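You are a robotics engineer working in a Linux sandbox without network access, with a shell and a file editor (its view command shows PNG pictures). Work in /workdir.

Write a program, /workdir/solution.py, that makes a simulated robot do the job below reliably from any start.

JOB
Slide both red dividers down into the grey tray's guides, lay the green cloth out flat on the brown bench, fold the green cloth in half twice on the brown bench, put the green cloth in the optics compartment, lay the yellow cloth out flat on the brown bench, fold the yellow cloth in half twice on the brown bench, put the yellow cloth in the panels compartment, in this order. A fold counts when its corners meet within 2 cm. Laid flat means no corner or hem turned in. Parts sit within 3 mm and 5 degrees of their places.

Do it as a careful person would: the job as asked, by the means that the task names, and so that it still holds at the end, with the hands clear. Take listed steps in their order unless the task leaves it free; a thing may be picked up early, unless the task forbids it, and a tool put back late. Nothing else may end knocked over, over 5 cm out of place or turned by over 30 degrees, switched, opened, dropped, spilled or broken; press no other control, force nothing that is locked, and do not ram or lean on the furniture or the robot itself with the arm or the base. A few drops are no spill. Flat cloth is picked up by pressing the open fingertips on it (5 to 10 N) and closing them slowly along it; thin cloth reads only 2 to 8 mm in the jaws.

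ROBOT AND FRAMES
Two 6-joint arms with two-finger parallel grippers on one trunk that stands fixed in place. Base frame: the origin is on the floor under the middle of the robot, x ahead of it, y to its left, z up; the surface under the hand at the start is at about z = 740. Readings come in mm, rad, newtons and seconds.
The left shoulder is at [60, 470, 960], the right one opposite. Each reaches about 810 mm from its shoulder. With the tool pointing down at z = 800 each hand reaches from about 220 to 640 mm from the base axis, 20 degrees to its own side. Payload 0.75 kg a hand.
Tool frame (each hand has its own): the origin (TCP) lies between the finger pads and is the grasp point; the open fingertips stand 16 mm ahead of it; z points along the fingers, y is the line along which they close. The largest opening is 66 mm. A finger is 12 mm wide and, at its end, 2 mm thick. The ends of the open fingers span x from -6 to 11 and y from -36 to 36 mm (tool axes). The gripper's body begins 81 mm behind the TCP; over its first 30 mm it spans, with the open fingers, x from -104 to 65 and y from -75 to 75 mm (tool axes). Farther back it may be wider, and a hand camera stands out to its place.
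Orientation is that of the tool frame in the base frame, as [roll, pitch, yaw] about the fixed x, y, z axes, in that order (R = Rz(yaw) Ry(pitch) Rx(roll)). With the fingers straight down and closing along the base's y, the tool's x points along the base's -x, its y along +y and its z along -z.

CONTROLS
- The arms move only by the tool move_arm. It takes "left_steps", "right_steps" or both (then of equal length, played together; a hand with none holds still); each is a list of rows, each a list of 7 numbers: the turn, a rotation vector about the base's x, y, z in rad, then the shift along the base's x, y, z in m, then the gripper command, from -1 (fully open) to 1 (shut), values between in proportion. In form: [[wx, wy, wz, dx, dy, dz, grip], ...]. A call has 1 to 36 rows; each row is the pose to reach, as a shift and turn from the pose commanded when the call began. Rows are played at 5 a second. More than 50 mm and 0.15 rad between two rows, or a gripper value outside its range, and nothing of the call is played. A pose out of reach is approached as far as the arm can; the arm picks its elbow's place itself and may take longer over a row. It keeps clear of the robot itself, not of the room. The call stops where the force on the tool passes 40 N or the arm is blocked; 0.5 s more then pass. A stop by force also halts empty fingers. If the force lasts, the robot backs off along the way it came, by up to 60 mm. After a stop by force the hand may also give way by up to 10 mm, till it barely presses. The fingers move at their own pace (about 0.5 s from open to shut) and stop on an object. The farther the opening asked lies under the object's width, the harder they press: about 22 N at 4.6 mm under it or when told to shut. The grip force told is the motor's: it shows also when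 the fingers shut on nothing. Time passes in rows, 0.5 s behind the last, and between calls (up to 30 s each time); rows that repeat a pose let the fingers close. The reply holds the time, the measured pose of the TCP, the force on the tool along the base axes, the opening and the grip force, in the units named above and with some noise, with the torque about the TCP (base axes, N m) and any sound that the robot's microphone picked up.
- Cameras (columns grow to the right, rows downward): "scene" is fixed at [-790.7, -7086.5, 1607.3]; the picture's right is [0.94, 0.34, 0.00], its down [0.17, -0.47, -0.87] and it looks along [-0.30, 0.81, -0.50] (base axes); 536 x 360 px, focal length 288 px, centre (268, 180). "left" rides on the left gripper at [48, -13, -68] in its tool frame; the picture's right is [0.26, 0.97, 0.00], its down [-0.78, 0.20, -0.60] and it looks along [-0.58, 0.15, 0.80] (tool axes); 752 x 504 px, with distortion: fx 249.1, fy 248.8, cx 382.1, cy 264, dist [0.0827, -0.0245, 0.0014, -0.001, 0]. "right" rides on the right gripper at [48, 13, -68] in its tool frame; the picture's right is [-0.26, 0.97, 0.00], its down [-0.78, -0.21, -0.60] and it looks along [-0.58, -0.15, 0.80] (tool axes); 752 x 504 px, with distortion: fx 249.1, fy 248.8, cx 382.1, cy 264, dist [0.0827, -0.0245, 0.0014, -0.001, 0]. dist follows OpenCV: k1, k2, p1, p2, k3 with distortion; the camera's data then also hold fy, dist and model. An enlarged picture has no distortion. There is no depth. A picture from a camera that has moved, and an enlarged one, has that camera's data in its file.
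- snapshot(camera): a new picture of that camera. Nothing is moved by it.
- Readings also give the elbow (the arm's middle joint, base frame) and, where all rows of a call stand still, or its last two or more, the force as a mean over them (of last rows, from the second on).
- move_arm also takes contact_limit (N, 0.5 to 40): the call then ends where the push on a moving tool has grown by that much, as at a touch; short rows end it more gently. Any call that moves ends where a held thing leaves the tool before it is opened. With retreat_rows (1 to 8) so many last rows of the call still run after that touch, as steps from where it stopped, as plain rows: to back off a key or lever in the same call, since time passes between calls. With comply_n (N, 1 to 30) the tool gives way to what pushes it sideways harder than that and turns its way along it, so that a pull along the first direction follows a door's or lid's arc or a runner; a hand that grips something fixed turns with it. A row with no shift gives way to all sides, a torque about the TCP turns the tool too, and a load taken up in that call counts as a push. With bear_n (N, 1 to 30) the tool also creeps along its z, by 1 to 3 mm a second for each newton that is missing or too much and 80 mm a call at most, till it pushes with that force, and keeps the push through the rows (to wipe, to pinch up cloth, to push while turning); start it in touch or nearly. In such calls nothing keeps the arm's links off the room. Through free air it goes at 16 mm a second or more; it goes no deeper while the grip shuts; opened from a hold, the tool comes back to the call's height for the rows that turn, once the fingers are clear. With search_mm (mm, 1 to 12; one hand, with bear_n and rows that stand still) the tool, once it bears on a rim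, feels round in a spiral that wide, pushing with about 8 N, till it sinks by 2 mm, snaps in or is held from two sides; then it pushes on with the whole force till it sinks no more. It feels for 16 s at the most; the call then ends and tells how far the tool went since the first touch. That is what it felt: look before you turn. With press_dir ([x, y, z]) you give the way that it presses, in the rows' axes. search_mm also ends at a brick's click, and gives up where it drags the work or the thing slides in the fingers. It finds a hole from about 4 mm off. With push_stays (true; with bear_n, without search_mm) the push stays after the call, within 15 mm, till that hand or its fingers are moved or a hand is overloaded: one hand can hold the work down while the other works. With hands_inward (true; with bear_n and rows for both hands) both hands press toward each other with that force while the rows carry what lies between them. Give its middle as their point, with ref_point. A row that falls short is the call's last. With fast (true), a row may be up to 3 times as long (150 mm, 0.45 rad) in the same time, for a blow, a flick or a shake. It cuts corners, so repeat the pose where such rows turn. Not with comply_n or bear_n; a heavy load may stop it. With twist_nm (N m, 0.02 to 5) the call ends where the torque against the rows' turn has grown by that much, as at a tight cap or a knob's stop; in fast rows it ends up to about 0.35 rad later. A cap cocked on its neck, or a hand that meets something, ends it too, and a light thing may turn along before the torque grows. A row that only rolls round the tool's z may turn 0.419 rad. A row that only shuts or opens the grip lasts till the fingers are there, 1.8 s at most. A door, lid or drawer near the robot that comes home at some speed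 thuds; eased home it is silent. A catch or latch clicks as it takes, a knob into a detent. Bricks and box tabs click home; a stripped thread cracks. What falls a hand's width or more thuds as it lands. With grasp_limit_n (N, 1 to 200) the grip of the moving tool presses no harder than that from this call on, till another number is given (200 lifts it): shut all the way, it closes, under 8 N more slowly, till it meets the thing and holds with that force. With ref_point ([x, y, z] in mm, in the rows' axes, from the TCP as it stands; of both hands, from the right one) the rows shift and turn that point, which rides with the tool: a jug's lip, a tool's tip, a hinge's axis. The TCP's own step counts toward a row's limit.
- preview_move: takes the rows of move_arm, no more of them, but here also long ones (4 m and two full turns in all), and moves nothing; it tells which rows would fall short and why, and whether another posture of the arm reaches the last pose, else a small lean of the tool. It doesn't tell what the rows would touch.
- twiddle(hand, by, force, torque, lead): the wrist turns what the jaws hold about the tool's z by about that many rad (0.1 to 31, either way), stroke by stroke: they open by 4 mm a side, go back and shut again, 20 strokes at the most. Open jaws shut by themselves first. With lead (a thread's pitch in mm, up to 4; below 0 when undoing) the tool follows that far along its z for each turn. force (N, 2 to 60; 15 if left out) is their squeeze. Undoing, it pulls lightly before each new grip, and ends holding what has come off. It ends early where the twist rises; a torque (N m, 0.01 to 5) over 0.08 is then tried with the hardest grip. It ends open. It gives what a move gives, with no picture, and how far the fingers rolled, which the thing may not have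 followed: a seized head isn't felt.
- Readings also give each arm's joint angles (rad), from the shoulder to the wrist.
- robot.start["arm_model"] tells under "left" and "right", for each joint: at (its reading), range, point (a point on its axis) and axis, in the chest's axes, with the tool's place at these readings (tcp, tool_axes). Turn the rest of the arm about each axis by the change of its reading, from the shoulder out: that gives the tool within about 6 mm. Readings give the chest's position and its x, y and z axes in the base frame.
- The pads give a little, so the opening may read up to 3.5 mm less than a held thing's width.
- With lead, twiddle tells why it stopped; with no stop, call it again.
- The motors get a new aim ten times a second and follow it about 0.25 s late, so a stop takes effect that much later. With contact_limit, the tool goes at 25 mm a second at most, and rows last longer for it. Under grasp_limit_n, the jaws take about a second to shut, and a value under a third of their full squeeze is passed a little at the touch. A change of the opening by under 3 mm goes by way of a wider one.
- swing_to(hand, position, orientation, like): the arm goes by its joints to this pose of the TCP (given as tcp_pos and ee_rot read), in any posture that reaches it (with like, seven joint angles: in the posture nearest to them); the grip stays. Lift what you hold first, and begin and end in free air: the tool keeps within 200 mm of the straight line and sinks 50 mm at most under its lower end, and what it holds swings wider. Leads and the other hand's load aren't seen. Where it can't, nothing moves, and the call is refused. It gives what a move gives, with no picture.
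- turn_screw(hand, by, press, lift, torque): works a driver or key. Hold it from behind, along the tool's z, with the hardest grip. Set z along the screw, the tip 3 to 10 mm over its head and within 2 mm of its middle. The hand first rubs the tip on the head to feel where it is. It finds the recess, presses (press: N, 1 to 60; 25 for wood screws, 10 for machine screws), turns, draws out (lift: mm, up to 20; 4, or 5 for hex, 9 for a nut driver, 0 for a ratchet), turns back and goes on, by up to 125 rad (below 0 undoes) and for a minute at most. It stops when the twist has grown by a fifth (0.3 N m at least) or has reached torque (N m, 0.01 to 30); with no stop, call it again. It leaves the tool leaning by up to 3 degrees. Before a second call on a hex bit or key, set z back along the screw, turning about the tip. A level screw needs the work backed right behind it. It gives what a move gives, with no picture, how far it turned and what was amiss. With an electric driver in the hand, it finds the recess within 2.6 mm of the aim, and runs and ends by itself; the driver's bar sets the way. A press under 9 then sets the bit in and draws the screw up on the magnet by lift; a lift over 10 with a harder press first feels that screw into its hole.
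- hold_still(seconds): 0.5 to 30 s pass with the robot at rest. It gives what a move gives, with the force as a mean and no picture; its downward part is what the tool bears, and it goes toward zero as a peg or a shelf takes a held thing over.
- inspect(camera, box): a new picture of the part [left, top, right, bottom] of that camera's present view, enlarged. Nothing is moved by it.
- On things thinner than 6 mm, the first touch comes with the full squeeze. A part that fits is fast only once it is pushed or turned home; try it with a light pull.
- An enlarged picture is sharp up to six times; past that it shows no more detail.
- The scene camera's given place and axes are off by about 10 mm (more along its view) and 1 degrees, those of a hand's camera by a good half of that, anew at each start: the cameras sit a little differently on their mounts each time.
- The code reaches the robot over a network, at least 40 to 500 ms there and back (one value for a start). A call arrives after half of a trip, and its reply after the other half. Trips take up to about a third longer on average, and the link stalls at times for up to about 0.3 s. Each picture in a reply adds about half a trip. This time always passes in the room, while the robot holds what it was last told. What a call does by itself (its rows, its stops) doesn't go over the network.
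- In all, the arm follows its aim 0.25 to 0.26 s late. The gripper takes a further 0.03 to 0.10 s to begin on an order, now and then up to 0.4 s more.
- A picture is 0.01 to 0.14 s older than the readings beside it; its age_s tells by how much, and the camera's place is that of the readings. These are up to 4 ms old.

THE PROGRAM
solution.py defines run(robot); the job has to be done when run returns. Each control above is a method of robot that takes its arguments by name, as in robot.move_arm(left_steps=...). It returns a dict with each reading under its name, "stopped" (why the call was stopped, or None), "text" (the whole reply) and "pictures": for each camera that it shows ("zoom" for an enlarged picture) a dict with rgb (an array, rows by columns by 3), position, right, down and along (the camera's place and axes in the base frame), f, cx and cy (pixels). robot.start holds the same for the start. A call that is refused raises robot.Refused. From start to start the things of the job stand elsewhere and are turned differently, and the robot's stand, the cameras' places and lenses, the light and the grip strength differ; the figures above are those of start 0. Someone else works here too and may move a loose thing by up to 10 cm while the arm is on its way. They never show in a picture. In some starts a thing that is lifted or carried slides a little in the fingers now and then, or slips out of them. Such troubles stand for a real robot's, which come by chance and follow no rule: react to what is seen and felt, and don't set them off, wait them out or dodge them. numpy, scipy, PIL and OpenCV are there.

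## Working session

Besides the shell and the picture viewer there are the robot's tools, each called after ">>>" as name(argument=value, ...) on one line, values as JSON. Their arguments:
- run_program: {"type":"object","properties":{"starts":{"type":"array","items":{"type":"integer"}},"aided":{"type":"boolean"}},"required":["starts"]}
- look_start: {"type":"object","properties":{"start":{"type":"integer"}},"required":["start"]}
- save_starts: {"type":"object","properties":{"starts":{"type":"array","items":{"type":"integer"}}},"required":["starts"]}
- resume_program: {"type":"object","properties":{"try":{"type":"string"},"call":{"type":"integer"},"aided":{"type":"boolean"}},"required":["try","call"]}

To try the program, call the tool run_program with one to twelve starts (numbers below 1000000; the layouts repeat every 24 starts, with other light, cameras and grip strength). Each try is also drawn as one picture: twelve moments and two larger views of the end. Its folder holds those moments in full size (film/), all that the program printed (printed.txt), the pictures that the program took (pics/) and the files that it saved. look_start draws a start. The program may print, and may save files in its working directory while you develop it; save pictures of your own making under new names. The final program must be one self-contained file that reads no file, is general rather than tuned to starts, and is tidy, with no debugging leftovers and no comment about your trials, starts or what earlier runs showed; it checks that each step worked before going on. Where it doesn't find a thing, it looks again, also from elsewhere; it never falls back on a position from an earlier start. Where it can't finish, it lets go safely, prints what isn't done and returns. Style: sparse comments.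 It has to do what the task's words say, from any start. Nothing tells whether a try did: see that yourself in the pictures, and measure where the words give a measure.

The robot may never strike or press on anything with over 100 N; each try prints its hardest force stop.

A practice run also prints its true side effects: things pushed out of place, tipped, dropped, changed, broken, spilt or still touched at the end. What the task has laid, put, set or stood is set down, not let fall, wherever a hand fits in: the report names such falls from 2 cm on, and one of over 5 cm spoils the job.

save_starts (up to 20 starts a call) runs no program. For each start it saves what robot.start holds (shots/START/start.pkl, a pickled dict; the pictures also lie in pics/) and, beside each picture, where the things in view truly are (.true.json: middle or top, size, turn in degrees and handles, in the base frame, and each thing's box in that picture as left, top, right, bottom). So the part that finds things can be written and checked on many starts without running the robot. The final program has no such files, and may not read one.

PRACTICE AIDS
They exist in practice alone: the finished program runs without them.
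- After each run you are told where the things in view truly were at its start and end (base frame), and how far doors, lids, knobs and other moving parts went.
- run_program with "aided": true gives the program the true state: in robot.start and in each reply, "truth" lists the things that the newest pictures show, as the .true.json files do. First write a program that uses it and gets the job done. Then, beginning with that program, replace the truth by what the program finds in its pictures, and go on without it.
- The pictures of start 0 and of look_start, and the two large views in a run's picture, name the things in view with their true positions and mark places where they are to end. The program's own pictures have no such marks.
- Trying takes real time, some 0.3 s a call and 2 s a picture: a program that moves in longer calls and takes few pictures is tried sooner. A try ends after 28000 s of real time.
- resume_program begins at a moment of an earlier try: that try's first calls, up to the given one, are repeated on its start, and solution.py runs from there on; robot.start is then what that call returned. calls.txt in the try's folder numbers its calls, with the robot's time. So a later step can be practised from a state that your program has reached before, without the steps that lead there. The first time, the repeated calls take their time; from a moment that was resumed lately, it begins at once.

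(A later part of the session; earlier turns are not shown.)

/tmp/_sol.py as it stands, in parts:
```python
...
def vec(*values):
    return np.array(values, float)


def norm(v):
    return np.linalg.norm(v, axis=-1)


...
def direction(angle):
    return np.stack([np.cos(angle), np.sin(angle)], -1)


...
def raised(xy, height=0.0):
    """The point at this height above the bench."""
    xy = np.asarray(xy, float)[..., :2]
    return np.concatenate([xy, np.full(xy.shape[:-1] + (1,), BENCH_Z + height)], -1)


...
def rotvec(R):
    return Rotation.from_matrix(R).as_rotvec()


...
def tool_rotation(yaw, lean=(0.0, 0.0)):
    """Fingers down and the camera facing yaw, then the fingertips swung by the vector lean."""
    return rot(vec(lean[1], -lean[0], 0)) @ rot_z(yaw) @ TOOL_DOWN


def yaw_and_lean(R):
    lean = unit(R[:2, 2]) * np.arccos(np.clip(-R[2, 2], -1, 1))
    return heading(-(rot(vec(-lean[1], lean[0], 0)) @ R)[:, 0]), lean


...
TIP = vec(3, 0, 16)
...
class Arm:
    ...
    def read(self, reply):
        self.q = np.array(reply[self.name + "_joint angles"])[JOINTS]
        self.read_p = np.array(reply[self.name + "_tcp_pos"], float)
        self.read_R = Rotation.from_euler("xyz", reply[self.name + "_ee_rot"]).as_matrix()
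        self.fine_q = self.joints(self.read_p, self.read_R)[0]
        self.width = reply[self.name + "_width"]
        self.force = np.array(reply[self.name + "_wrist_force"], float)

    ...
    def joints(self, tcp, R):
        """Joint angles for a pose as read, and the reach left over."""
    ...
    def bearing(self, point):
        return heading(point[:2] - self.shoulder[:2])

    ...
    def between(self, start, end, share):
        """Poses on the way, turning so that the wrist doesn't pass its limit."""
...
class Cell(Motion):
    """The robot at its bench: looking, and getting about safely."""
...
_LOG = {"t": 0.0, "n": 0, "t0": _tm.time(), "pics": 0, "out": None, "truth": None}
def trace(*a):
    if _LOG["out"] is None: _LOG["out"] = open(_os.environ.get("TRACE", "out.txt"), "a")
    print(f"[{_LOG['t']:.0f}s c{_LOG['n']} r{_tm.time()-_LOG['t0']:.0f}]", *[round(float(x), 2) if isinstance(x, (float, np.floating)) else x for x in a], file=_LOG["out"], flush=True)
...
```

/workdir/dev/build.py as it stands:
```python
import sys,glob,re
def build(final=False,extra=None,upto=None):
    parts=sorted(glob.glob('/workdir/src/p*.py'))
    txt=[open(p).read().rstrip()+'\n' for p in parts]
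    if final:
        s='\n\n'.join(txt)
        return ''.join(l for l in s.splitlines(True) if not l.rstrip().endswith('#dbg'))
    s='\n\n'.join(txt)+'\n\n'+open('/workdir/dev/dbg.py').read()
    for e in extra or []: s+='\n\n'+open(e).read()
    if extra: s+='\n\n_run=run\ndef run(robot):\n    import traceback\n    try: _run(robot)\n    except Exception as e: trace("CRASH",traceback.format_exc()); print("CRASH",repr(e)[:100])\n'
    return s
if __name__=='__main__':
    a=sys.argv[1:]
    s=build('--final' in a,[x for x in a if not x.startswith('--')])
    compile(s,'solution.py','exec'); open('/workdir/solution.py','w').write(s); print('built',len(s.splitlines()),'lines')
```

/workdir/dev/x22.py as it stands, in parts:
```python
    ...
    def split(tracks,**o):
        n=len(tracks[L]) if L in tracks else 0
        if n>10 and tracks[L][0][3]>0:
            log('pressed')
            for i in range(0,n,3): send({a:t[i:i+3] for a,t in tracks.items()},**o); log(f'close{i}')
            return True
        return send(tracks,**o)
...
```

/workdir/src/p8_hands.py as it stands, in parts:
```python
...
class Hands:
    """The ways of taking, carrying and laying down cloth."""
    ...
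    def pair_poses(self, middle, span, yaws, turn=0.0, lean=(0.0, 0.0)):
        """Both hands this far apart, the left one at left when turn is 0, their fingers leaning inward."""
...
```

```bash
cd /workdir; cat dev/rec.py dev/sol.py; cat dev/t14.py; grep -E "pair|hang|FAIL|stretch|took|laid|lifted|STOP|TEXT" runs/056_start3/out.txt | sed -n '5,70p' | cut -c1-170
```

```text
import pickle, glob, os, numpy as np, cv2
def load(d):
    f=open(f'/workdir/runs/{d}/rec.pkl','rb'); R=[]
    while True:
        try: R.append(pickle.load(f))
        except EOFError: break
    return R
def start(n): return pickle.load(open(f'/workdir/shots/{n%24}/start.pkl','rb'))
def views(d,G):
    """recorded views as View objects; G = globals of sol"""
    st=int(d.split('start')[1]); S=start(st)
    V=[r for r in load(d) if r[0]=='view']
    P=[p for p in sorted(glob.glob(f'/workdir/runs/{d}/pics/*.png'),key=lambda p:int(os.path.basename(p).split('_')[0])) if int(os.path.basename(p).split('_')[0])>0 and 'scene' not in os.path.basename(p)]
    if len(P)!=len(V): print('pics',len(P),'views',len(V))
    out=[]
    for r,p in zip(V,P[-len(V):] if len(P)>len(V) else P):
        v=G['View'].__new__(G['View']); a=G['Arm'](r[3],S); a.mount=r[4]['mount']; a.q=r[4]['q']
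        v.known_masks=None; v.arm=a; v.file=p; v.id=r[1]; v.tag=r[2]; v.truth=r[5]
        for k,x in r[4].items(): setattr(v,k,x)
        v.rgb=cv2.imread(p)[...,::-1].copy(); out.append(v)
    return out
def tile(ims,cols,w=None,out='/tmp/a.png'):
    if w: ims=[cv2.resize(i,(w,int(w*i.shape[0]/i.shape[1])),interpolation=cv2.INTER_AREA) for i in ims]
    H=max(i.shape[0] for i in ims); W=max(i.shape[1] for i in ims)
    ims=[np.pad(i,((0,H-i.shape[0]),(0,W-i.shape[1]),(0,0))) for i in ims]
    while len(ims)%cols: ims.append(np.zeros_like(ims[0]))
    cv2.imwrite(out,np.vstack([np.hstack(ims[i:i+cols]) for i in range(0,len(ims),cols)]))
import os; os.environ.setdefault('TRACE','/tmp/tr.txt'); open(os.environ['TRACE'],'w').close()
import build as _b
open('/tmp/_sol.py','w').write(_b.build())
exec(compile(open('/tmp/_sol.py').read(),'/tmp/_sol.py','exec'))
__all__=[k for k in globals() if not k.startswith('__')]
import pickle,sys,json,glob
sys.path.insert(0,'/workdir/dev')
from sol import *
out=[]
for s in range(24):
    d={}
    for f in glob.glob(f'/workdir/shots/{s}/pics/*.true.json'):
        for t in json.load(open(f))['things']: d[t['name']]=t
    b=d['brown bench']['top'] if 'brown bench' in d else np.add(d.get('cloth tray',{'centre':[0,0,0]})['centre'],[108,310,0]); out.append((s,int(b[0]-350),int(b[1])))
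print(out)
st=pickle.load(open('/workdir/shots/0/start.pkl','rb'))
L,R=Arm('left',st),Arm('right',st)
print(R.links,R.shoulder)
def far(y,yaw,lean,m=0.25,h=20):
    Rr=tool_rotation(yaw,lean*direction(yaw))
    xs=[x for x in range(400,700,2) if min(R.ease(raised((x,y)),Rr),R.ease(raised((x,y),h),Rr))>m]
    return max(xs,default=0)
for y in (-60,-80,-100,-120):
    print(y,[(dev,[far(y,np.radians(90-dev),l) for l in (0.15,0.3,0.45,0.6)]) for dev in (0,15,30,45)])
[182s c101 r196] took [('l', 1.8, 34, 0.3), ('r', 1.6, 35, 0.45)]
[182s c102 r197] took l[432, 301, 19]w1.8 r[386, 61, 13]w1.6 [[369, 8, 4], [449, 98, 1], [443, 308, 31], [435, 132, 1]] 0.36 41.0
[187s c103 r206] lifted 1 [-11.  45.  46.] 244.81 1.8 1.6
[193s c109 r223] stretch 313.42 311.66 1.6 1.6
[199s c113 r236] laid l[303, 154, 9]w1.6 r[305, -158, 10]w1.6 [[303, -210, 16], [437, -24, 2], [311, 163, 22], [437, -16, 1]] 0.41 31.0
[208s c118 r244] pair 0.02 [([401.0, -27.0], 44, 0.8), ([338.0, -145.0], 38, 0.1)]
[223s c125 r263] took [('l', 1.8, -28, 0.3), ('r', 1.6, -34, 0.45)]
[223s c126 r264] took l[384, -39, 21]w1.8 r[342, -139, 24]w1.6 [[324, -214, 6], [418, -32, 18], [279, 151, 7], [433, -19, 1]] 0.45 34.0
[227s c127 r271] lifted 1 [-23.  -7. -12.] 108.58 1.8 1.8
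[229s c129 r274] stretch 112.97 110.94 1.8 1.8
[229s c129 r274] FAIL the hands can't swing the cloth < lay fling
[241s c136 r290] pair 0.07 [([394.0, -84.0], 44, 0.5), ([305.0, -46.0], 44, 0.49)]
[258s c142 r314] took [('l', 2.0, -96, 0.6), ('r', 1.8, -15, 0.3)]
[258s c143 r315] took l[304, -45, 16]w2.0 r[388, -86, 15]w1.8 [[423, -89, 21], [428, 67, 1], [399, 92, 1], [330, -56, 1]] 0.32 41.0
[262s c144 r328] lifted 1 [  65. -138.  -52.] 93.91 1.8 1.8
[264s c146 r332] stretch 101.29 99.13 1.6 1.8
[264s c146 r332] FAIL the hands can't swing the cloth < lay fling
[289s c159 r370] STOP stopped in row 8 (left hand): the held thing left the tool; the commanded pose is now the measured one
[291s c160 r375] STOP stopped in row 4 (left hand): the held thing left the tool; the commanded pose is now the measured one
[300s c162 r389] took [('l', 3.2, -51, 0.3)]
[306s c165 r403] hang 177.06
[319s c171 r430] pair 0.3 [([452.0, 5.0], 44, 1.0), ([403.0, 142.0], 44, 0.37)]
[330s c177 r451] STOP stopped in row 4 (left hand): the held thing left the tool; the commanded pose is now the measured one
[339s c179 r484] took [('l', 3.8, -37, 0.3), ('r', 2.5, 49, 0.3)]
[339s c180 r485] took l[402, 143, 17]w3.8 r[451, 2, 13]w2.5 [[413, 51, 12], [449, 0, 0], [348, 18, 5], [405, 137, 28]] 0.23 50.0
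[343s c181 r496] lifted 1 [ 19. -57.  31.] 148.8 3.8 2.3
[347s c185 r507] stretch 178.62 178.27 3.8 2.3
[353s c189 r529] laid l[313, 86, 9]w3.8 r[308, -92, 9]w2.5 [[293, -4, 10], [312, -99, 1], [366, -5, 11], [314, 77, 19]] 0.2 38.0
[360s c194 r549] pair 0.26 [([285.0, 95.0], 44, 0.4), ([353.0, -63.0], 38, 0.8)]
[378s c201 r587] took [('l', 4.9, -49, 0.3), ('r', 9.7, 117, 0.3)]
[378s c202 r588] took l[287, 94, 20]w4.9 r[352, -67, 15]w9.7 [[284, 11, 6], [356, -79, 12], [364, -8, 10], [290, 85, 34]] 0.2 67.0
[382s c203 r599] lifted 1 [ 22. -71.  95.] 174.08 4.1 9.7
[390s c210 r623] STOP stopped in row 2 (right hand): the held thing left the tool; the commanded pose is now the measured one
[391s c212 r627] stretch 287.77 287.44 3.8 0.5
[391s c212 r627] FAIL the right hand doesn't hold the cloth < lay check_hold
[396s c214 r637] hang 188.87
[408s c220 r661] pair 1.4 [([490.0, -25.0], 44, 1.0), ([413.0, 173.0], 38, 0.48)]
[433s c227 r704] took [('l', 2.0, -61, 0.3), ('r', 2.0, 72, 0.45)]
[433s c228 r705] took l[412, 173, 17]w2.0 r[487, -27, 9]w2.0 [[324, 101, 1], [470, -66, 25], [327, -4, 1], [414, 133, 36]] 0.34 50.0
[437s c229 r713] lifted 1 [ 21. -83.  51.] 213.91 2.0 2.0
[442s c234 r729] stretch 262.16 260.4 2.0 2.0
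[448s c238 r761] laid l[302, 132, 7]w1.8 r[306, -128, 8]w2.0 [[387, 53, 1], [276, -155, 28], [477, -29, 1], [322, 81, 3]] 0.45 38.0
[456s c243 r773] pair 1.5 [([282.0, 103.0], 38, 0.38), ([282.0, -140.0], 38, 0.8)]
[474s c249 r802] took [('l', 2.7, -47, 0.3), ('r', 1.6, 46, 0.15)]
[474s c250 r803] took l[282, 102, 16]w2.7 r[285, -141, 20]w1.6 [[391, 53, 1], [272, -154, 17], [479, -27, 2], [325, 65, 7]] 0.47 45.0
[478s c251 r812] lifted 1 [  1. -48.  45.] 243.16 2.7 1.6
[483s c256 r824] stretch 285.87 283.59 2.7 1.6
[489s c260 r842] laid l[306, 143, 11]w2.7 r[311, -143, 7]w1.6 [[405, 69, 1], [300, -154, 2], [480, -4, 13], [336, 99, 14]] 0.43 45.0
[495s c265 r851] pair 1.28 [([313.0, -144.0], 38, 0.64), ([453.0, -8.0], 44, 1.0)]
[514s c272 r894] took [('l', 2.2, -37, 0.45), ('r', 1.4, 53, 0.15)]
[514s c273 r896] took l[449, -5, 12]w2.2 r[313, -144, 19]w1.4 [[407, 68, 2], [313, -147, 21], [479, -14, 20], [337, 72, 7]] 0.43 40.0
[518s c274 r908] lifted 1 [-44.   7.  97.] 194.47 2.2 1.4
[521s c277 r917] stretch 216.6 214.82 2.2 1.4
[527s c281 r941] laid l[306, 108, 9]w2.2 r[305, -108, 9]w1.4 [[526, -50, 7], [305, -109, 11], [330, 122, 5], [438, 175, 1]] 0.75 28.0
[534s c286 r953] pair 1.07 [([314.0, -90.0], 32.0, 1.0), ([518.0, -43.0], 32.0, 1.0)]
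[542s c287 r958] TEXT left hand out of reach, approached as far as the arm can: row 32 (row 32: the arm would meet the other arm; short by 10.0 mm and 0.017 rad)
[544s c289 r960] TEXT left hand out of reach, approached as far as the arm can: row 1 (row 1: the arm would meet the other arm; short by 35.0 mm and 0.017 rad)
[544s c289 r960] FAIL an arm is blocked on its way < lay take go
[554s c293 r969] pair 1.38 [([519.0, -34.0], 32.0, 1.0), ([452.0, 169.0], 32.0, 1.0)]
[568s c302 r996] took [('l', 1.8, -77, 0.03), ('r', 1.6, 75, 0.6)]
[568s c303 r998] took l[429, 163, 18]w1.8 r[500, -30, 18]w1.6 [[496, -43, 26], [328, -95, 2], [344, 142, 5], [420, 187, 27]] 0.68 37.0
[572s c304 r1008] lifted 1 [ 20. -98.  55.] 205.95 1.6 1.6
[574s c306 r1012] stretch 212.4 209.42 1.8 1.6
[580s c310 r1029] laid l[293, 103, 8]w1.6 r[301, -107, 9]w1.4 [[297, -117, 22], [550, -107, 1], [524, 154, 6], [294, 128, 12]] 0.91 24.0
```

```bash
cd /workdir; grep -E "pair|hang|FAIL|stretch|took|laid|lifted|STOP|TEXT|look g" runs/056_start9/out.txt | sed -n '1,45p' | cut -c1-170;  python dev/sheets.py 6 300 056_start9:2: 056_start1:7:13 056_start12:5:11
```

```text
[155s c70 r128] took [('l', 3.2, 73, 0.3)]
[179s c81 r167] look green area 0.283 sure 1.00 sides [121. 169. 137. 145.] gaps [11.7 10.3 18.6 17.3] [[497, 347], [382, 387], [296, 242], [430, 218]]
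[196s c87 r188] took [('l', 0.8, -107, 0.3)]
[200s c88 r194] FAIL the left hand doesn't hold the cloth < lift_by_tip check_hold
[207s c93 r201] look green area 0.259 sure 0.73 sides [169.  86. 141. 177.] gaps [36.9 16.3 17.7 12.4] [[435, 288], [285, 364], [235, 294], [303, 171]]
[231s c100 r243] took [('l', 3.6, -36, 0.3)]
[240s c103 r283] hang 170.0
[255s c109 r321] look green area 0.294 sure 1.00 sides [160. 137. 150. 127.] gaps [ 7.8 23.8  2.7  9.4] [[512, 68], [398, 179], [308, 75], [422, -22]]
[255s c109 r321] pair 0.06 [([349.0, 77.0], 44, 0.42), ([467.0, 66.0], 44, 0.24)]
[266s c111 r331] TEXT right hand out of reach, approached as far as the arm can: row 2 (row 2: the arm would meet the robot's body; short by 4.0 mm and 0.0 rad)
[267s c112 r334] TEXT right hand out of reach, approached as far as the arm can: row 1 (row 1: the arm would meet the robot's body; short by 7.0 mm and 0.017 rad)
[268s c113 r335] TEXT right hand out of reach, approached as far as the arm can: row 1 (row 1: the arm would meet the robot's body; short by 6.0 mm and 0.017 rad)
[269s c114 r338] TEXT right hand out of reach, approached as far as the arm can: row 1 (row 1: the arm would meet the robot's body; short by 4.0 mm and 0.0 rad)
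[281s c116 r372] took [('l', 2.0, -33, 0.3), ('r', 0.0, -161, 0.6)]
[288s c121 r387] TEXT right hand out of reach, approached as far as the arm can: row 2 (row 2: the arm would meet the robot's body; short by 6.0 mm and 0.0 rad)
[300s c123 r409] took [('r', 0.0, -161, 0.6)]
[303s c125 r414] TEXT right hand out of reach, approached as far as the arm can: row 2 (row 2: the arm would meet the robot's body; short by 12.0 mm and 0.0 rad)
[304s c126 r416] TEXT right hand out of reach, approached as far as the arm can: row 1 (row 1: the arm would meet the robot's body; short by 14.0 mm and 0.0 rad)
[305s c127 r418] TEXT right hand out of reach, approached as far as the arm can: row 1 (row 1: the arm would meet the robot's body; short by 17.0 mm and 0.017 rad)
[306s c128 r420] TEXT right hand out of reach, approached as far as the arm can: row 1 (row 1: the arm would meet the robot's body; short by 5.0 mm and 0.0 rad)
[308s c129 r422] TEXT right hand out of reach, approached as far as the arm can: row 1 (row 1: the arm would meet the robot's body; short by 16.0 mm and 0.035 rad)
[309s c130 r425] took [('r', 0.0, -161, 0.6)]
[309s c131 r427] FAIL the right hand doesn't hold the cloth < lay take check_hold
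[324s c138 r440] look green area 0.284 sure 1.00 sides [146. 139. 152. 119.] gaps [ 2.  17.7 15.8  7. ] [[511, 43], [416, 154], [307, 66], [421, -36]]
[324s c138 r440] pair 0.11 [([471.0, 45.0], 44, 0.42), ([355.0, 62.0], 44, 0.41)]
[352s c145 r490] took [('l', 3.2, -34, 0.3), ('r', 2.8, -160, 0.6)]
[352s c146 r492] took l[468, 49, 12]w3.2 r[354, 59, 13]w2.8 [[345, 37, 10], [424, 3, 5], [400, 28, 9], [434, -1, 1]] 0.24 47.0
[358s c147 r511] lifted 1 [-95.  52. 138.] 115.04 2.8 2.4
[369s c155 r548] stretch 221.31 217.39 2.8 1.6
[375s c158 r571] TEXT right hand out of reach, approached as far as the arm can: row 5 (row 5: the arm would meet the robot's body; short by 13.0 mm and 0.035 rad)
[375s c159 r573] laid l[327, 106, 13]w2.8 r[340, -111, 14]w1.6 [[313, -113, 9], [380, 77, 5], [373, 55, 1], [383, 70, 1]] 0.3 38.0
[377s c160 r578] TEXT right hand out of reach, approached as far as the arm can: row 1 (row 1: the arm would meet the robot's body; short by 5.0 mm and 0.0 rad)
[379s c161 r580] TEXT right hand out of reach, approached as far as the arm can: row 1 (row 1: the arm would meet the robot's body; short by 8.0 mm and 0.0 rad)
[384s c164 r585] look green area 0.299 sure 0.95 sides [131. 214.  94. 243.] gaps [50.7  9.   8.1 13.1] [[383, 159], [278, 80], [316, -131], [397, -84]]
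[406s c171 r624] took [('l', 2.4, -85, 0.45)]
[414s c174 r643] hang 286.98
[429s c180 r669] look green area 0.269 sure 1.00 sides [123. 250. 130. 154.] gaps [41.5 20.3  2.  10.7] [[488, 209], [378, 263], [305, 24], [428, 67]]
[429s c180 r669] pair 0.29 [([408.0, 237.0], 38, 0.22), ([314.0, 36.0], 38, 1.0)]
[443s c185 r693] took [('l', 2.4, -93, 0.3), ('r', 2.0, 41, 0.3)]
[443s c186 r695] took l[409, 239, 17]w2.4 r[315, 33, 13]w2.0 [[411, 237, 34], [378, 83, 19], [299, 17, 15], [391, 89, 35]] 0.25 54.0
[448s c187 r707] lifted 1 [-24. -70.  65.] 227.13 2.4 2.0
[456s c193 r726] stretch 288.69 287.37 2.4 2.4
[463s c197 r746] laid l[320, 144, 10]w2.4 r[314, -146, 10]w2.4 [[317, 138, 25], [458, 32, 2], [303, -157, 18], [407, 39, 15]] 0.34 47.0
[471s c202 r760] look green area 0.408 sure 0.88 sides [  5. 339. 257. 206.] gaps [23.6 26.3 14.   2.3] [[334, 196], [336, 201], [257, -129], [458, 31]]
[490s c209 r787] took [('l', 1.6, -7, 0.3)]
```

View /tmp/a.png

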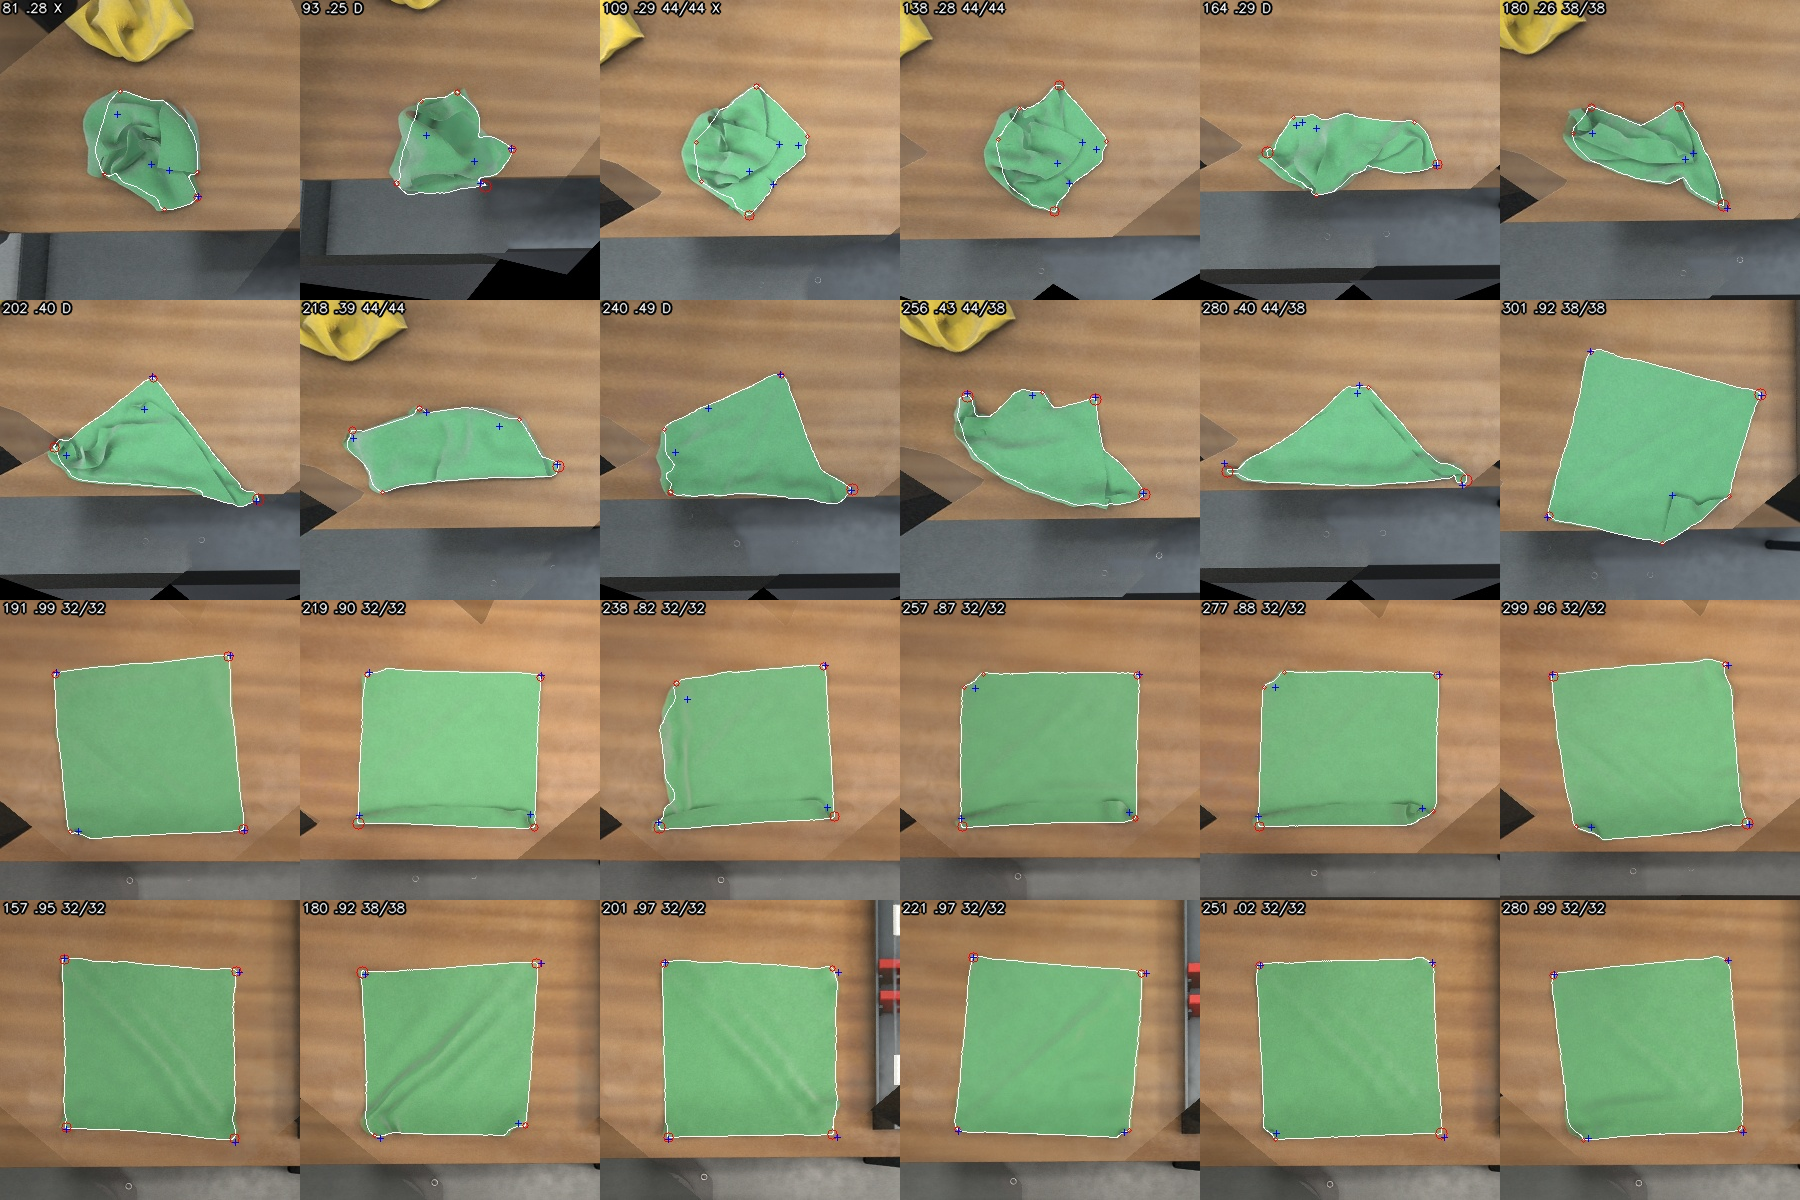

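```bash
cd /workdir; cat > dev/x31.py <<'E'
def run(robot):
    c=Cell(robot); n=[0]
    def prev(goals):
        steps={}
        for arm,(tip,R) in goals.items():
            ways=arm.between(arm.pose,(tip,R),np.arange(1,9)/8)
            steps[arm.name+'_steps']=[[*map(float,np.r_[rotvec(Q@arm.read_R.T),(p-Q@TIP-arm.read_p)/1000]),1.0] for p,Q in ways]
        r=robot.preview_move(**steps); t=r['text']
        if n[0]<2 or 'meet' in t and n[0]<400 and not _LOG.get('shown'): trace({k:v for k,v in r.items() if k!='pictures'}); _LOG['shown']='meet' in t
        n[0]+=1
        return 'B' if 'body' in t else 'A' if 'other arm' in t else 'x' if 'short' in t and 'row' in t and 'no row' not in t.lower() else '.'
    arm=c.right; tip=vec(400,-100,800); b=arm.bearing(tip)
    for lean in (0,0.2,0.35,0.5,0.65):
        row=''
        for dy in (0,0.8,1.4,1.8,2.2,2.6,2.9,-0.8,-1.4,-1.8,-2.2,-2.6,-2.9):
            R=tool_rotation(b+dy,-lean*direction(b)); q=arm.joints(tip-R@TIP,R)[0]; row+=prev({arm:(tip,R)})
        trace('wrist',lean,q.round(2),row)
    h=Hands(c)
    for span in (170,236,340):
      for yaws in ((-1.57,1.57),(0,0),(-2.3,2.3)):
        row=''
        for x,z,l in ((210,300,-.35),(190,300,-.35),(215,165,-.5),(195,165,-.5),(215,120,-.5),(280,85,-.5),(215,165,-.2)):
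            try: p=h.pair_poses(raised((x,0),z),span,dict(zip(c.arms,yaws)),lean=(l,0)); row+=prev(p)+f'{yaw_and_lean(p[c.left][1])[1].round(2)} '
            except Failure as f: row+='F '
        trace('pair',span,yaws,row)
E
python dev/build.py dev/x31.py
```

```text
built 2190 lines
```

>>> run_program(starts=[4], aided=true)

```text
start 4: the program ran to its end; ended at 17 s after 128 calls; force stops 0; side effects: none; picture: runs/063_start4/film.png
truly, at the start (base frame, mm): divider middle [348.0, -4.0, 762.0], turned 78.0 degrees; divider middle [535.0, -49.0, 762.0], turned 160.0 degrees; green cloth middle [342.0, 351.0, 758.0], its own corners [[341.0, 342.0, 740.0], [301.0, 293.0, 761.0], [333.0, 328.0, 807.0], [436.0, 407.0, 741.0]], 26% lying open; brown bench top [585.0, 0.0, 740.0], turned -90.0 degrees; optics compartment top [365.0, -310.0, 744.0], turned -90.0 degrees; yellow cloth middle [586.0, 267.0, 756.0], its own corners [[526.0, 355.0, 746.0], [574.0, 286.0, 740.0], [597.0, 140.0, 741.0], [635.0, 279.0, 750.0]], 22% lying open; panels compartment top [589.0, -310.0, 744.0], turned -90.0 degrees; cloth tray middle [477.0, -310.0, 757.0], turned -90.0 degrees
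truly, at the end (base frame, mm): divider middle [348.0, -4.0, 762.0], turned 78.0 degrees; divider middle [535.0, -49.0, 762.0], turned 160.0 degrees; green cloth middle [342.0, 351.0, 758.0], its own corners [[341.0, 342.0, 740.0], [301.0, 293.0, 761.0], [333.0, 328.0, 807.0], [436.0, 407.0, 741.0]], 26% lying open; brown bench top [585.0, 0.0, 740.0], turned -90.0 degrees; optics compartment top [365.0, -310.0, 744.0], turned -90.0 degrees; yellow cloth middle [586.0, 267.0, 756.0], its own corners [[526.0, 355.0, 746.0], [574.0, 286.0, 740.0], [597.0, 140.0, 741.0], [635.0, 279.0, 750.0]], 22% lying open; panels compartment top [589.0, -310.0, 744.0], turned -90.0 degrees; cloth tray middle [477.0, -310.0, 757.0], turned -90.0 degrees
```

```bash
cd /workdir; cut -c1-700 runs/063_start4/out.txt | head -40
```

```text
[0s c0 r0] {'stopped': None, 'text': 'every row is in reach', 'every row is in reach': '', 'truth': [{'name': 'divider', 'centre': [348.0, -4.0, 762.0], 'size': [179.0, 12.0, 44.0], 'yaw': 78.0, 'tilt': 0, 'foot_top_z': [740.0, 784.0]}, {'name': 'divider', 'centre': [535.0, -49.0, 762.0], 'size': [179.0, 12.0, 44.0], 'yaw': 160.0, 'tilt': 0, 'foot_top_z': [740.0, 784.0]}, {'name': 'green cloth', 'centre': [342.0, 351.0, 758.0], 'corners': [[279.0, 324.0, 749.0], [396.0, 279.0, 758.0], [436.0, 407.0, 741.0], [326.0, 432.0, 752.0]], 'top_z': 807.0, 'own_corners': [[341.0, 342.0, 740.0], [301.0, 293.0, 761.0], [333.0, 328.0, 807.0], [436.0, 407.0, 741.0]], 'lies_open': 0.26}, {'name': 'brown be
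[0s c0 r0] {'stopped': None, 'text': 'every row is in reach', 'every row is in reach': '', 'truth': [{'name': 'divider', 'centre': [348.0, -4.0, 762.0], 'size': [179.0, 12.0, 44.0], 'yaw': 78.0, 'tilt': 0, 'foot_top_z': [740.0, 784.0]}, {'name': 'divider', 'centre': [535.0, -49.0, 762.0], 'size': [179.0, 12.0, 44.0], 'yaw': 160.0, 'tilt': 0, 'foot_top_z': [740.0, 784.0]}, {'name': 'green cloth', 'centre': [342.0, 351.0, 758.0], 'corners': [[279.0, 324.0, 749.0], [396.0, 279.0, 758.0], [436.0, 407.0, 741.0], [326.0, 432.0, 752.0]], 'top_z': 807.0, 'own_corners': [[341.0, 342.0, 740.0], [301.0, 293.0, 761.0], [333.0, 328.0, 807.0], [436.0, 407.0, 741.0]], 'lies_open': 0.26}, {'name': 'brown be
[0s c0 r2] wrist 0 [0.83 0.68 1.38 0.   1.08 2.9 ] .....xx......
[0s c0 r4] wrist 0.2 [ 0.83  0.83  1.1  -0.    1.41  2.9 ] .....xx......
[0s c0 r6] wrist 0.35 [ 0.83  0.98  0.83 -0.    1.68  2.9 ] .....xx......
[0s c0 r8] wrist 0.5 [ 0.83  1.25  0.34 -0.    2.05  2.9 ] xxxxxxx......
[0s c0 r11] wrist 0.65 [ 0.83  1.35  0.2  -0.    2.24  2.9 ] xxxxxxxxxxxxx
[0s c0 r12] pair 170 (-1.57, 1.57) .[-0.52 -0.4 ] .[-0.72 -0.4 ] .[-0.5 -0.4] .[-0.75 -0.36] .[-0.5 -0.4] .[-0.5 -0.4] .[-0.47 -0.4 ] 
[0s c0 r13] pair 170 (0, 0) .[-0.52 -0.4 ] .[-0.72 -0.4 ] .[-0.5 -0.4] .[-0.75 -0.16] .[-0.5 -0.4] .[-0.5 -0.4] .[-0.47 -0.4 ] 
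[0s c0 r15] pair 170 (-2.3, 2.3) .[-0.52 -0.4 ] .[-0.72 -0.4 ] .[-0.5 -0.4] .[-0.75 -0.16] .[-0.5 -0.4] .[-0.5 -0.4] .[-0.47 -0.4 ] 
[0s c0 r16] pair 236 (-1.57, 1.57) .[-0.52 -0.2 ] .[-0.72 -0.2 ] .[-0.5 -0.2] .[-0.74 -0.11] .[-0.5 -0.2] .[-0.5 -0.2] .[-0.47 -0.2 ] 
[0s c0 r18] pair 236 (0, 0) .[-0.52 -0.2 ] .[-0.72 -0.2 ] .[-0.5 -0.2] .[-0.74 -0.01] .[-0.5 -0.2] .[-0.5 -0.2] .[-0.47 -0.2 ] 
[0s c0 r19] pair 236 (-2.3, 2.3) .[-0.52 -0.2 ] .[-0.72 -0.2 ] .[-0.5 -0.2] .[-0.74 -0.01] .[-0.5 -0.2] .[-0.5 -0.2] .[-0.47 -0.2 ] 
[0s c0 r21] pair 340 (-1.57, 1.57) .[-0.52 -0.2 ] .[-0.72 -0.2 ] .[-0.5 -0.2] .[-0.73 -0.06] .[-0.5 -0.2] .[-0.5 -0.2] .[-0.47 -0.2 ] 
[0s c0 r22] pair 340 (0, 0) .[-0.52 -0.2 ] .[-0.72 -0.2 ] .[-0.5 -0.2] .[-0.73 -0.06] .[-0.5 -0.2] .[-0.5 -0.2] .[-0.47 -0.2 ] 
[0s c0 r24] pair 340 (-2.3, 2.3) .[-0.52 -0.2 ] .[-0.72 -0.2 ] .[-0.5 -0.2] .[-0.73 -0.06] .[-0.5 -0.2] .[-0.5 -0.2] .[-0.47 -0.2 ] 
```

```bash
cd /workdir; cat > dev/t17.py <<'E'
import re,glob,sys,numpy as np
for f in sorted(glob.glob('/workdir/runs/0[3-9]*/out.txt')):
    if len(sys.argv)>1 and not re.search(sys.argv[1],f): continue
    L=open(f).read().splitlines()
    for a,b in zip(L,L[1:]):
        m=re.search(r'c(\d+) .*look (\w+) area (\S+) .*sides \[(.*?)\] gaps \[(.*?)\] (\[.*\])',a); t=re.search(r'truth (\[\[.*\]\]) (\S+)',b)
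        if m and t and float(m[3])>0.925:
            q=np.array(eval(m[6])); T=np.array(eval(t[1])); T=T[np.linalg.norm(q[:,None]-T[:,:2],axis=2).argmin(1)]
            inward=((T[:,:2]-q)*(q.mean(0)-q)).sum(1)/np.linalg.norm(q.mean(0)-q,axis=1)
            print(f.split('/')[3],m[1],m[2][0],m[3],t[2],'sides',m[4].replace('.',''),'| gap/in/z',*[f'{float(g):.0f}/{i:.0f}/{z}' for g,i,z in zip(m[5].split(),inward,T[:,2])])
E
python dev/t17.py '0(3[5-9]|40|56)' | tail -50
```

```text
035_start4 185 g 0.964 0.94 sides 251 250 256 262 | gap/in/z 3/5/11 2/-7/9 0/-8/4 5/3/1
035_start4 201 g 0.961 0.94 sides 255 253 247 266 | gap/in/z 8/11/11 6/-6/9 0/-7/4 9/7/1
036_start4 3 g 0.964 0.94 sides 251 250 256 263 | gap/in/z 4/5/11 2/-7/9 0/-8/4 5/4/1
036_start4 146 g 0.995 0.97 sides 257 262 261 265 | gap/in/z 5/3/1 11/15/12 1/-3/3 23/41/6
038_start4 3 g 0.965 0.94 sides 251 251 257 262 | gap/in/z 3/5/11 1/-7/9 1/-8/4 4/3/1
038_start4 39 g 0.944 0.93 sides 250 265 244 261 | gap/in/z 2/2/10 24/44/27 3/-1/14 10/19/1
040_start4 3 g 0.965 0.94 sides 251 251 257 262 | gap/in/z 4/5/11 2/-7/9 0/-8/4 4/3/1
040_start4 23 g 0.941 0.93 sides 240 264 245 263 | gap/in/z 2/12/1 1/-5/1 5/2/3 0/9/1
040_start4 103 g 0.989 0.97 sides 259 257 255 267 | gap/in/z 4/2/1 0/-3/1 5/2/6 4/-1/1
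056_start1 191 g 0.997 0.98 sides 252 263 264 264 | gap/in/z 6/4/1 10/18/12 3/1/8 1/-3/1
056_start1 299 g 0.967 0.95 sides 257 253 254 270 | gap/in/z 7/5/1 22/33/18 3/-4/4 9/7/6
056_start1 322 g 0.980 0.95 sides 265 256 249 266 | gap/in/z 11/11/10 3/1/6 14/8/8 3/-1/1
056_start12 157 g 0.951 0.92 sides 252 254 253 257 | gap/in/z 2/2/1 0/-2/15 2/-3/4 2/-5/3
056_start12 201 g 0.976 0.95 sides 266 254 249 262 | gap/in/z 5/6/1 2/-0/13 4/-5/1 5/1/1
056_start12 221 g 0.979 0.96 sides 262 261 250 260 | gap/in/z 2/2/1 4/4/1 10/10/10 4/-1/1
056_start12 251 g 1.023 1.0 sides 265 264 262 264 | gap/in/z 5/5/1 13/19/9 0/-8/1 7/4/1
056_start12 280 g 0.995 0.98 sides 251 261 263 268 | gap/in/z 4/6/1 14/19/16 6/0/5 7/5/1
056_start12 303 g 0.948 0.94 sides 249 250 255 265 | gap/in/z 13/17/1 2/1/21 7/9/11 8/4/1
056_start12 334 g 0.984 0.97 sides 249 264 261 263 | gap/in/z 2/3/1 11/18/10 10/5/10 8/7/1
056_start12 356 g 0.992 0.97 sides 261 258 252 269 | gap/in/z 16/28/1 2/0/6 3/4/10 6/2/1
056_start2 145 g 0.964 0.95 sides 250 255 258 264 | gap/in/z 4/3/1 3/-3/11 11/7/17 6/4/1
056_start2 163 g 0.990 0.97 sides 259 259 256 266 | gap/in/z 4/3/1 6/4/1 7/3/10 5/3/1
056_start9 301 g 0.929 0.91 sides 264 247 252 262 | gap/in/z 4/3/1 5/1/9 46/101/12 1/1/1
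```

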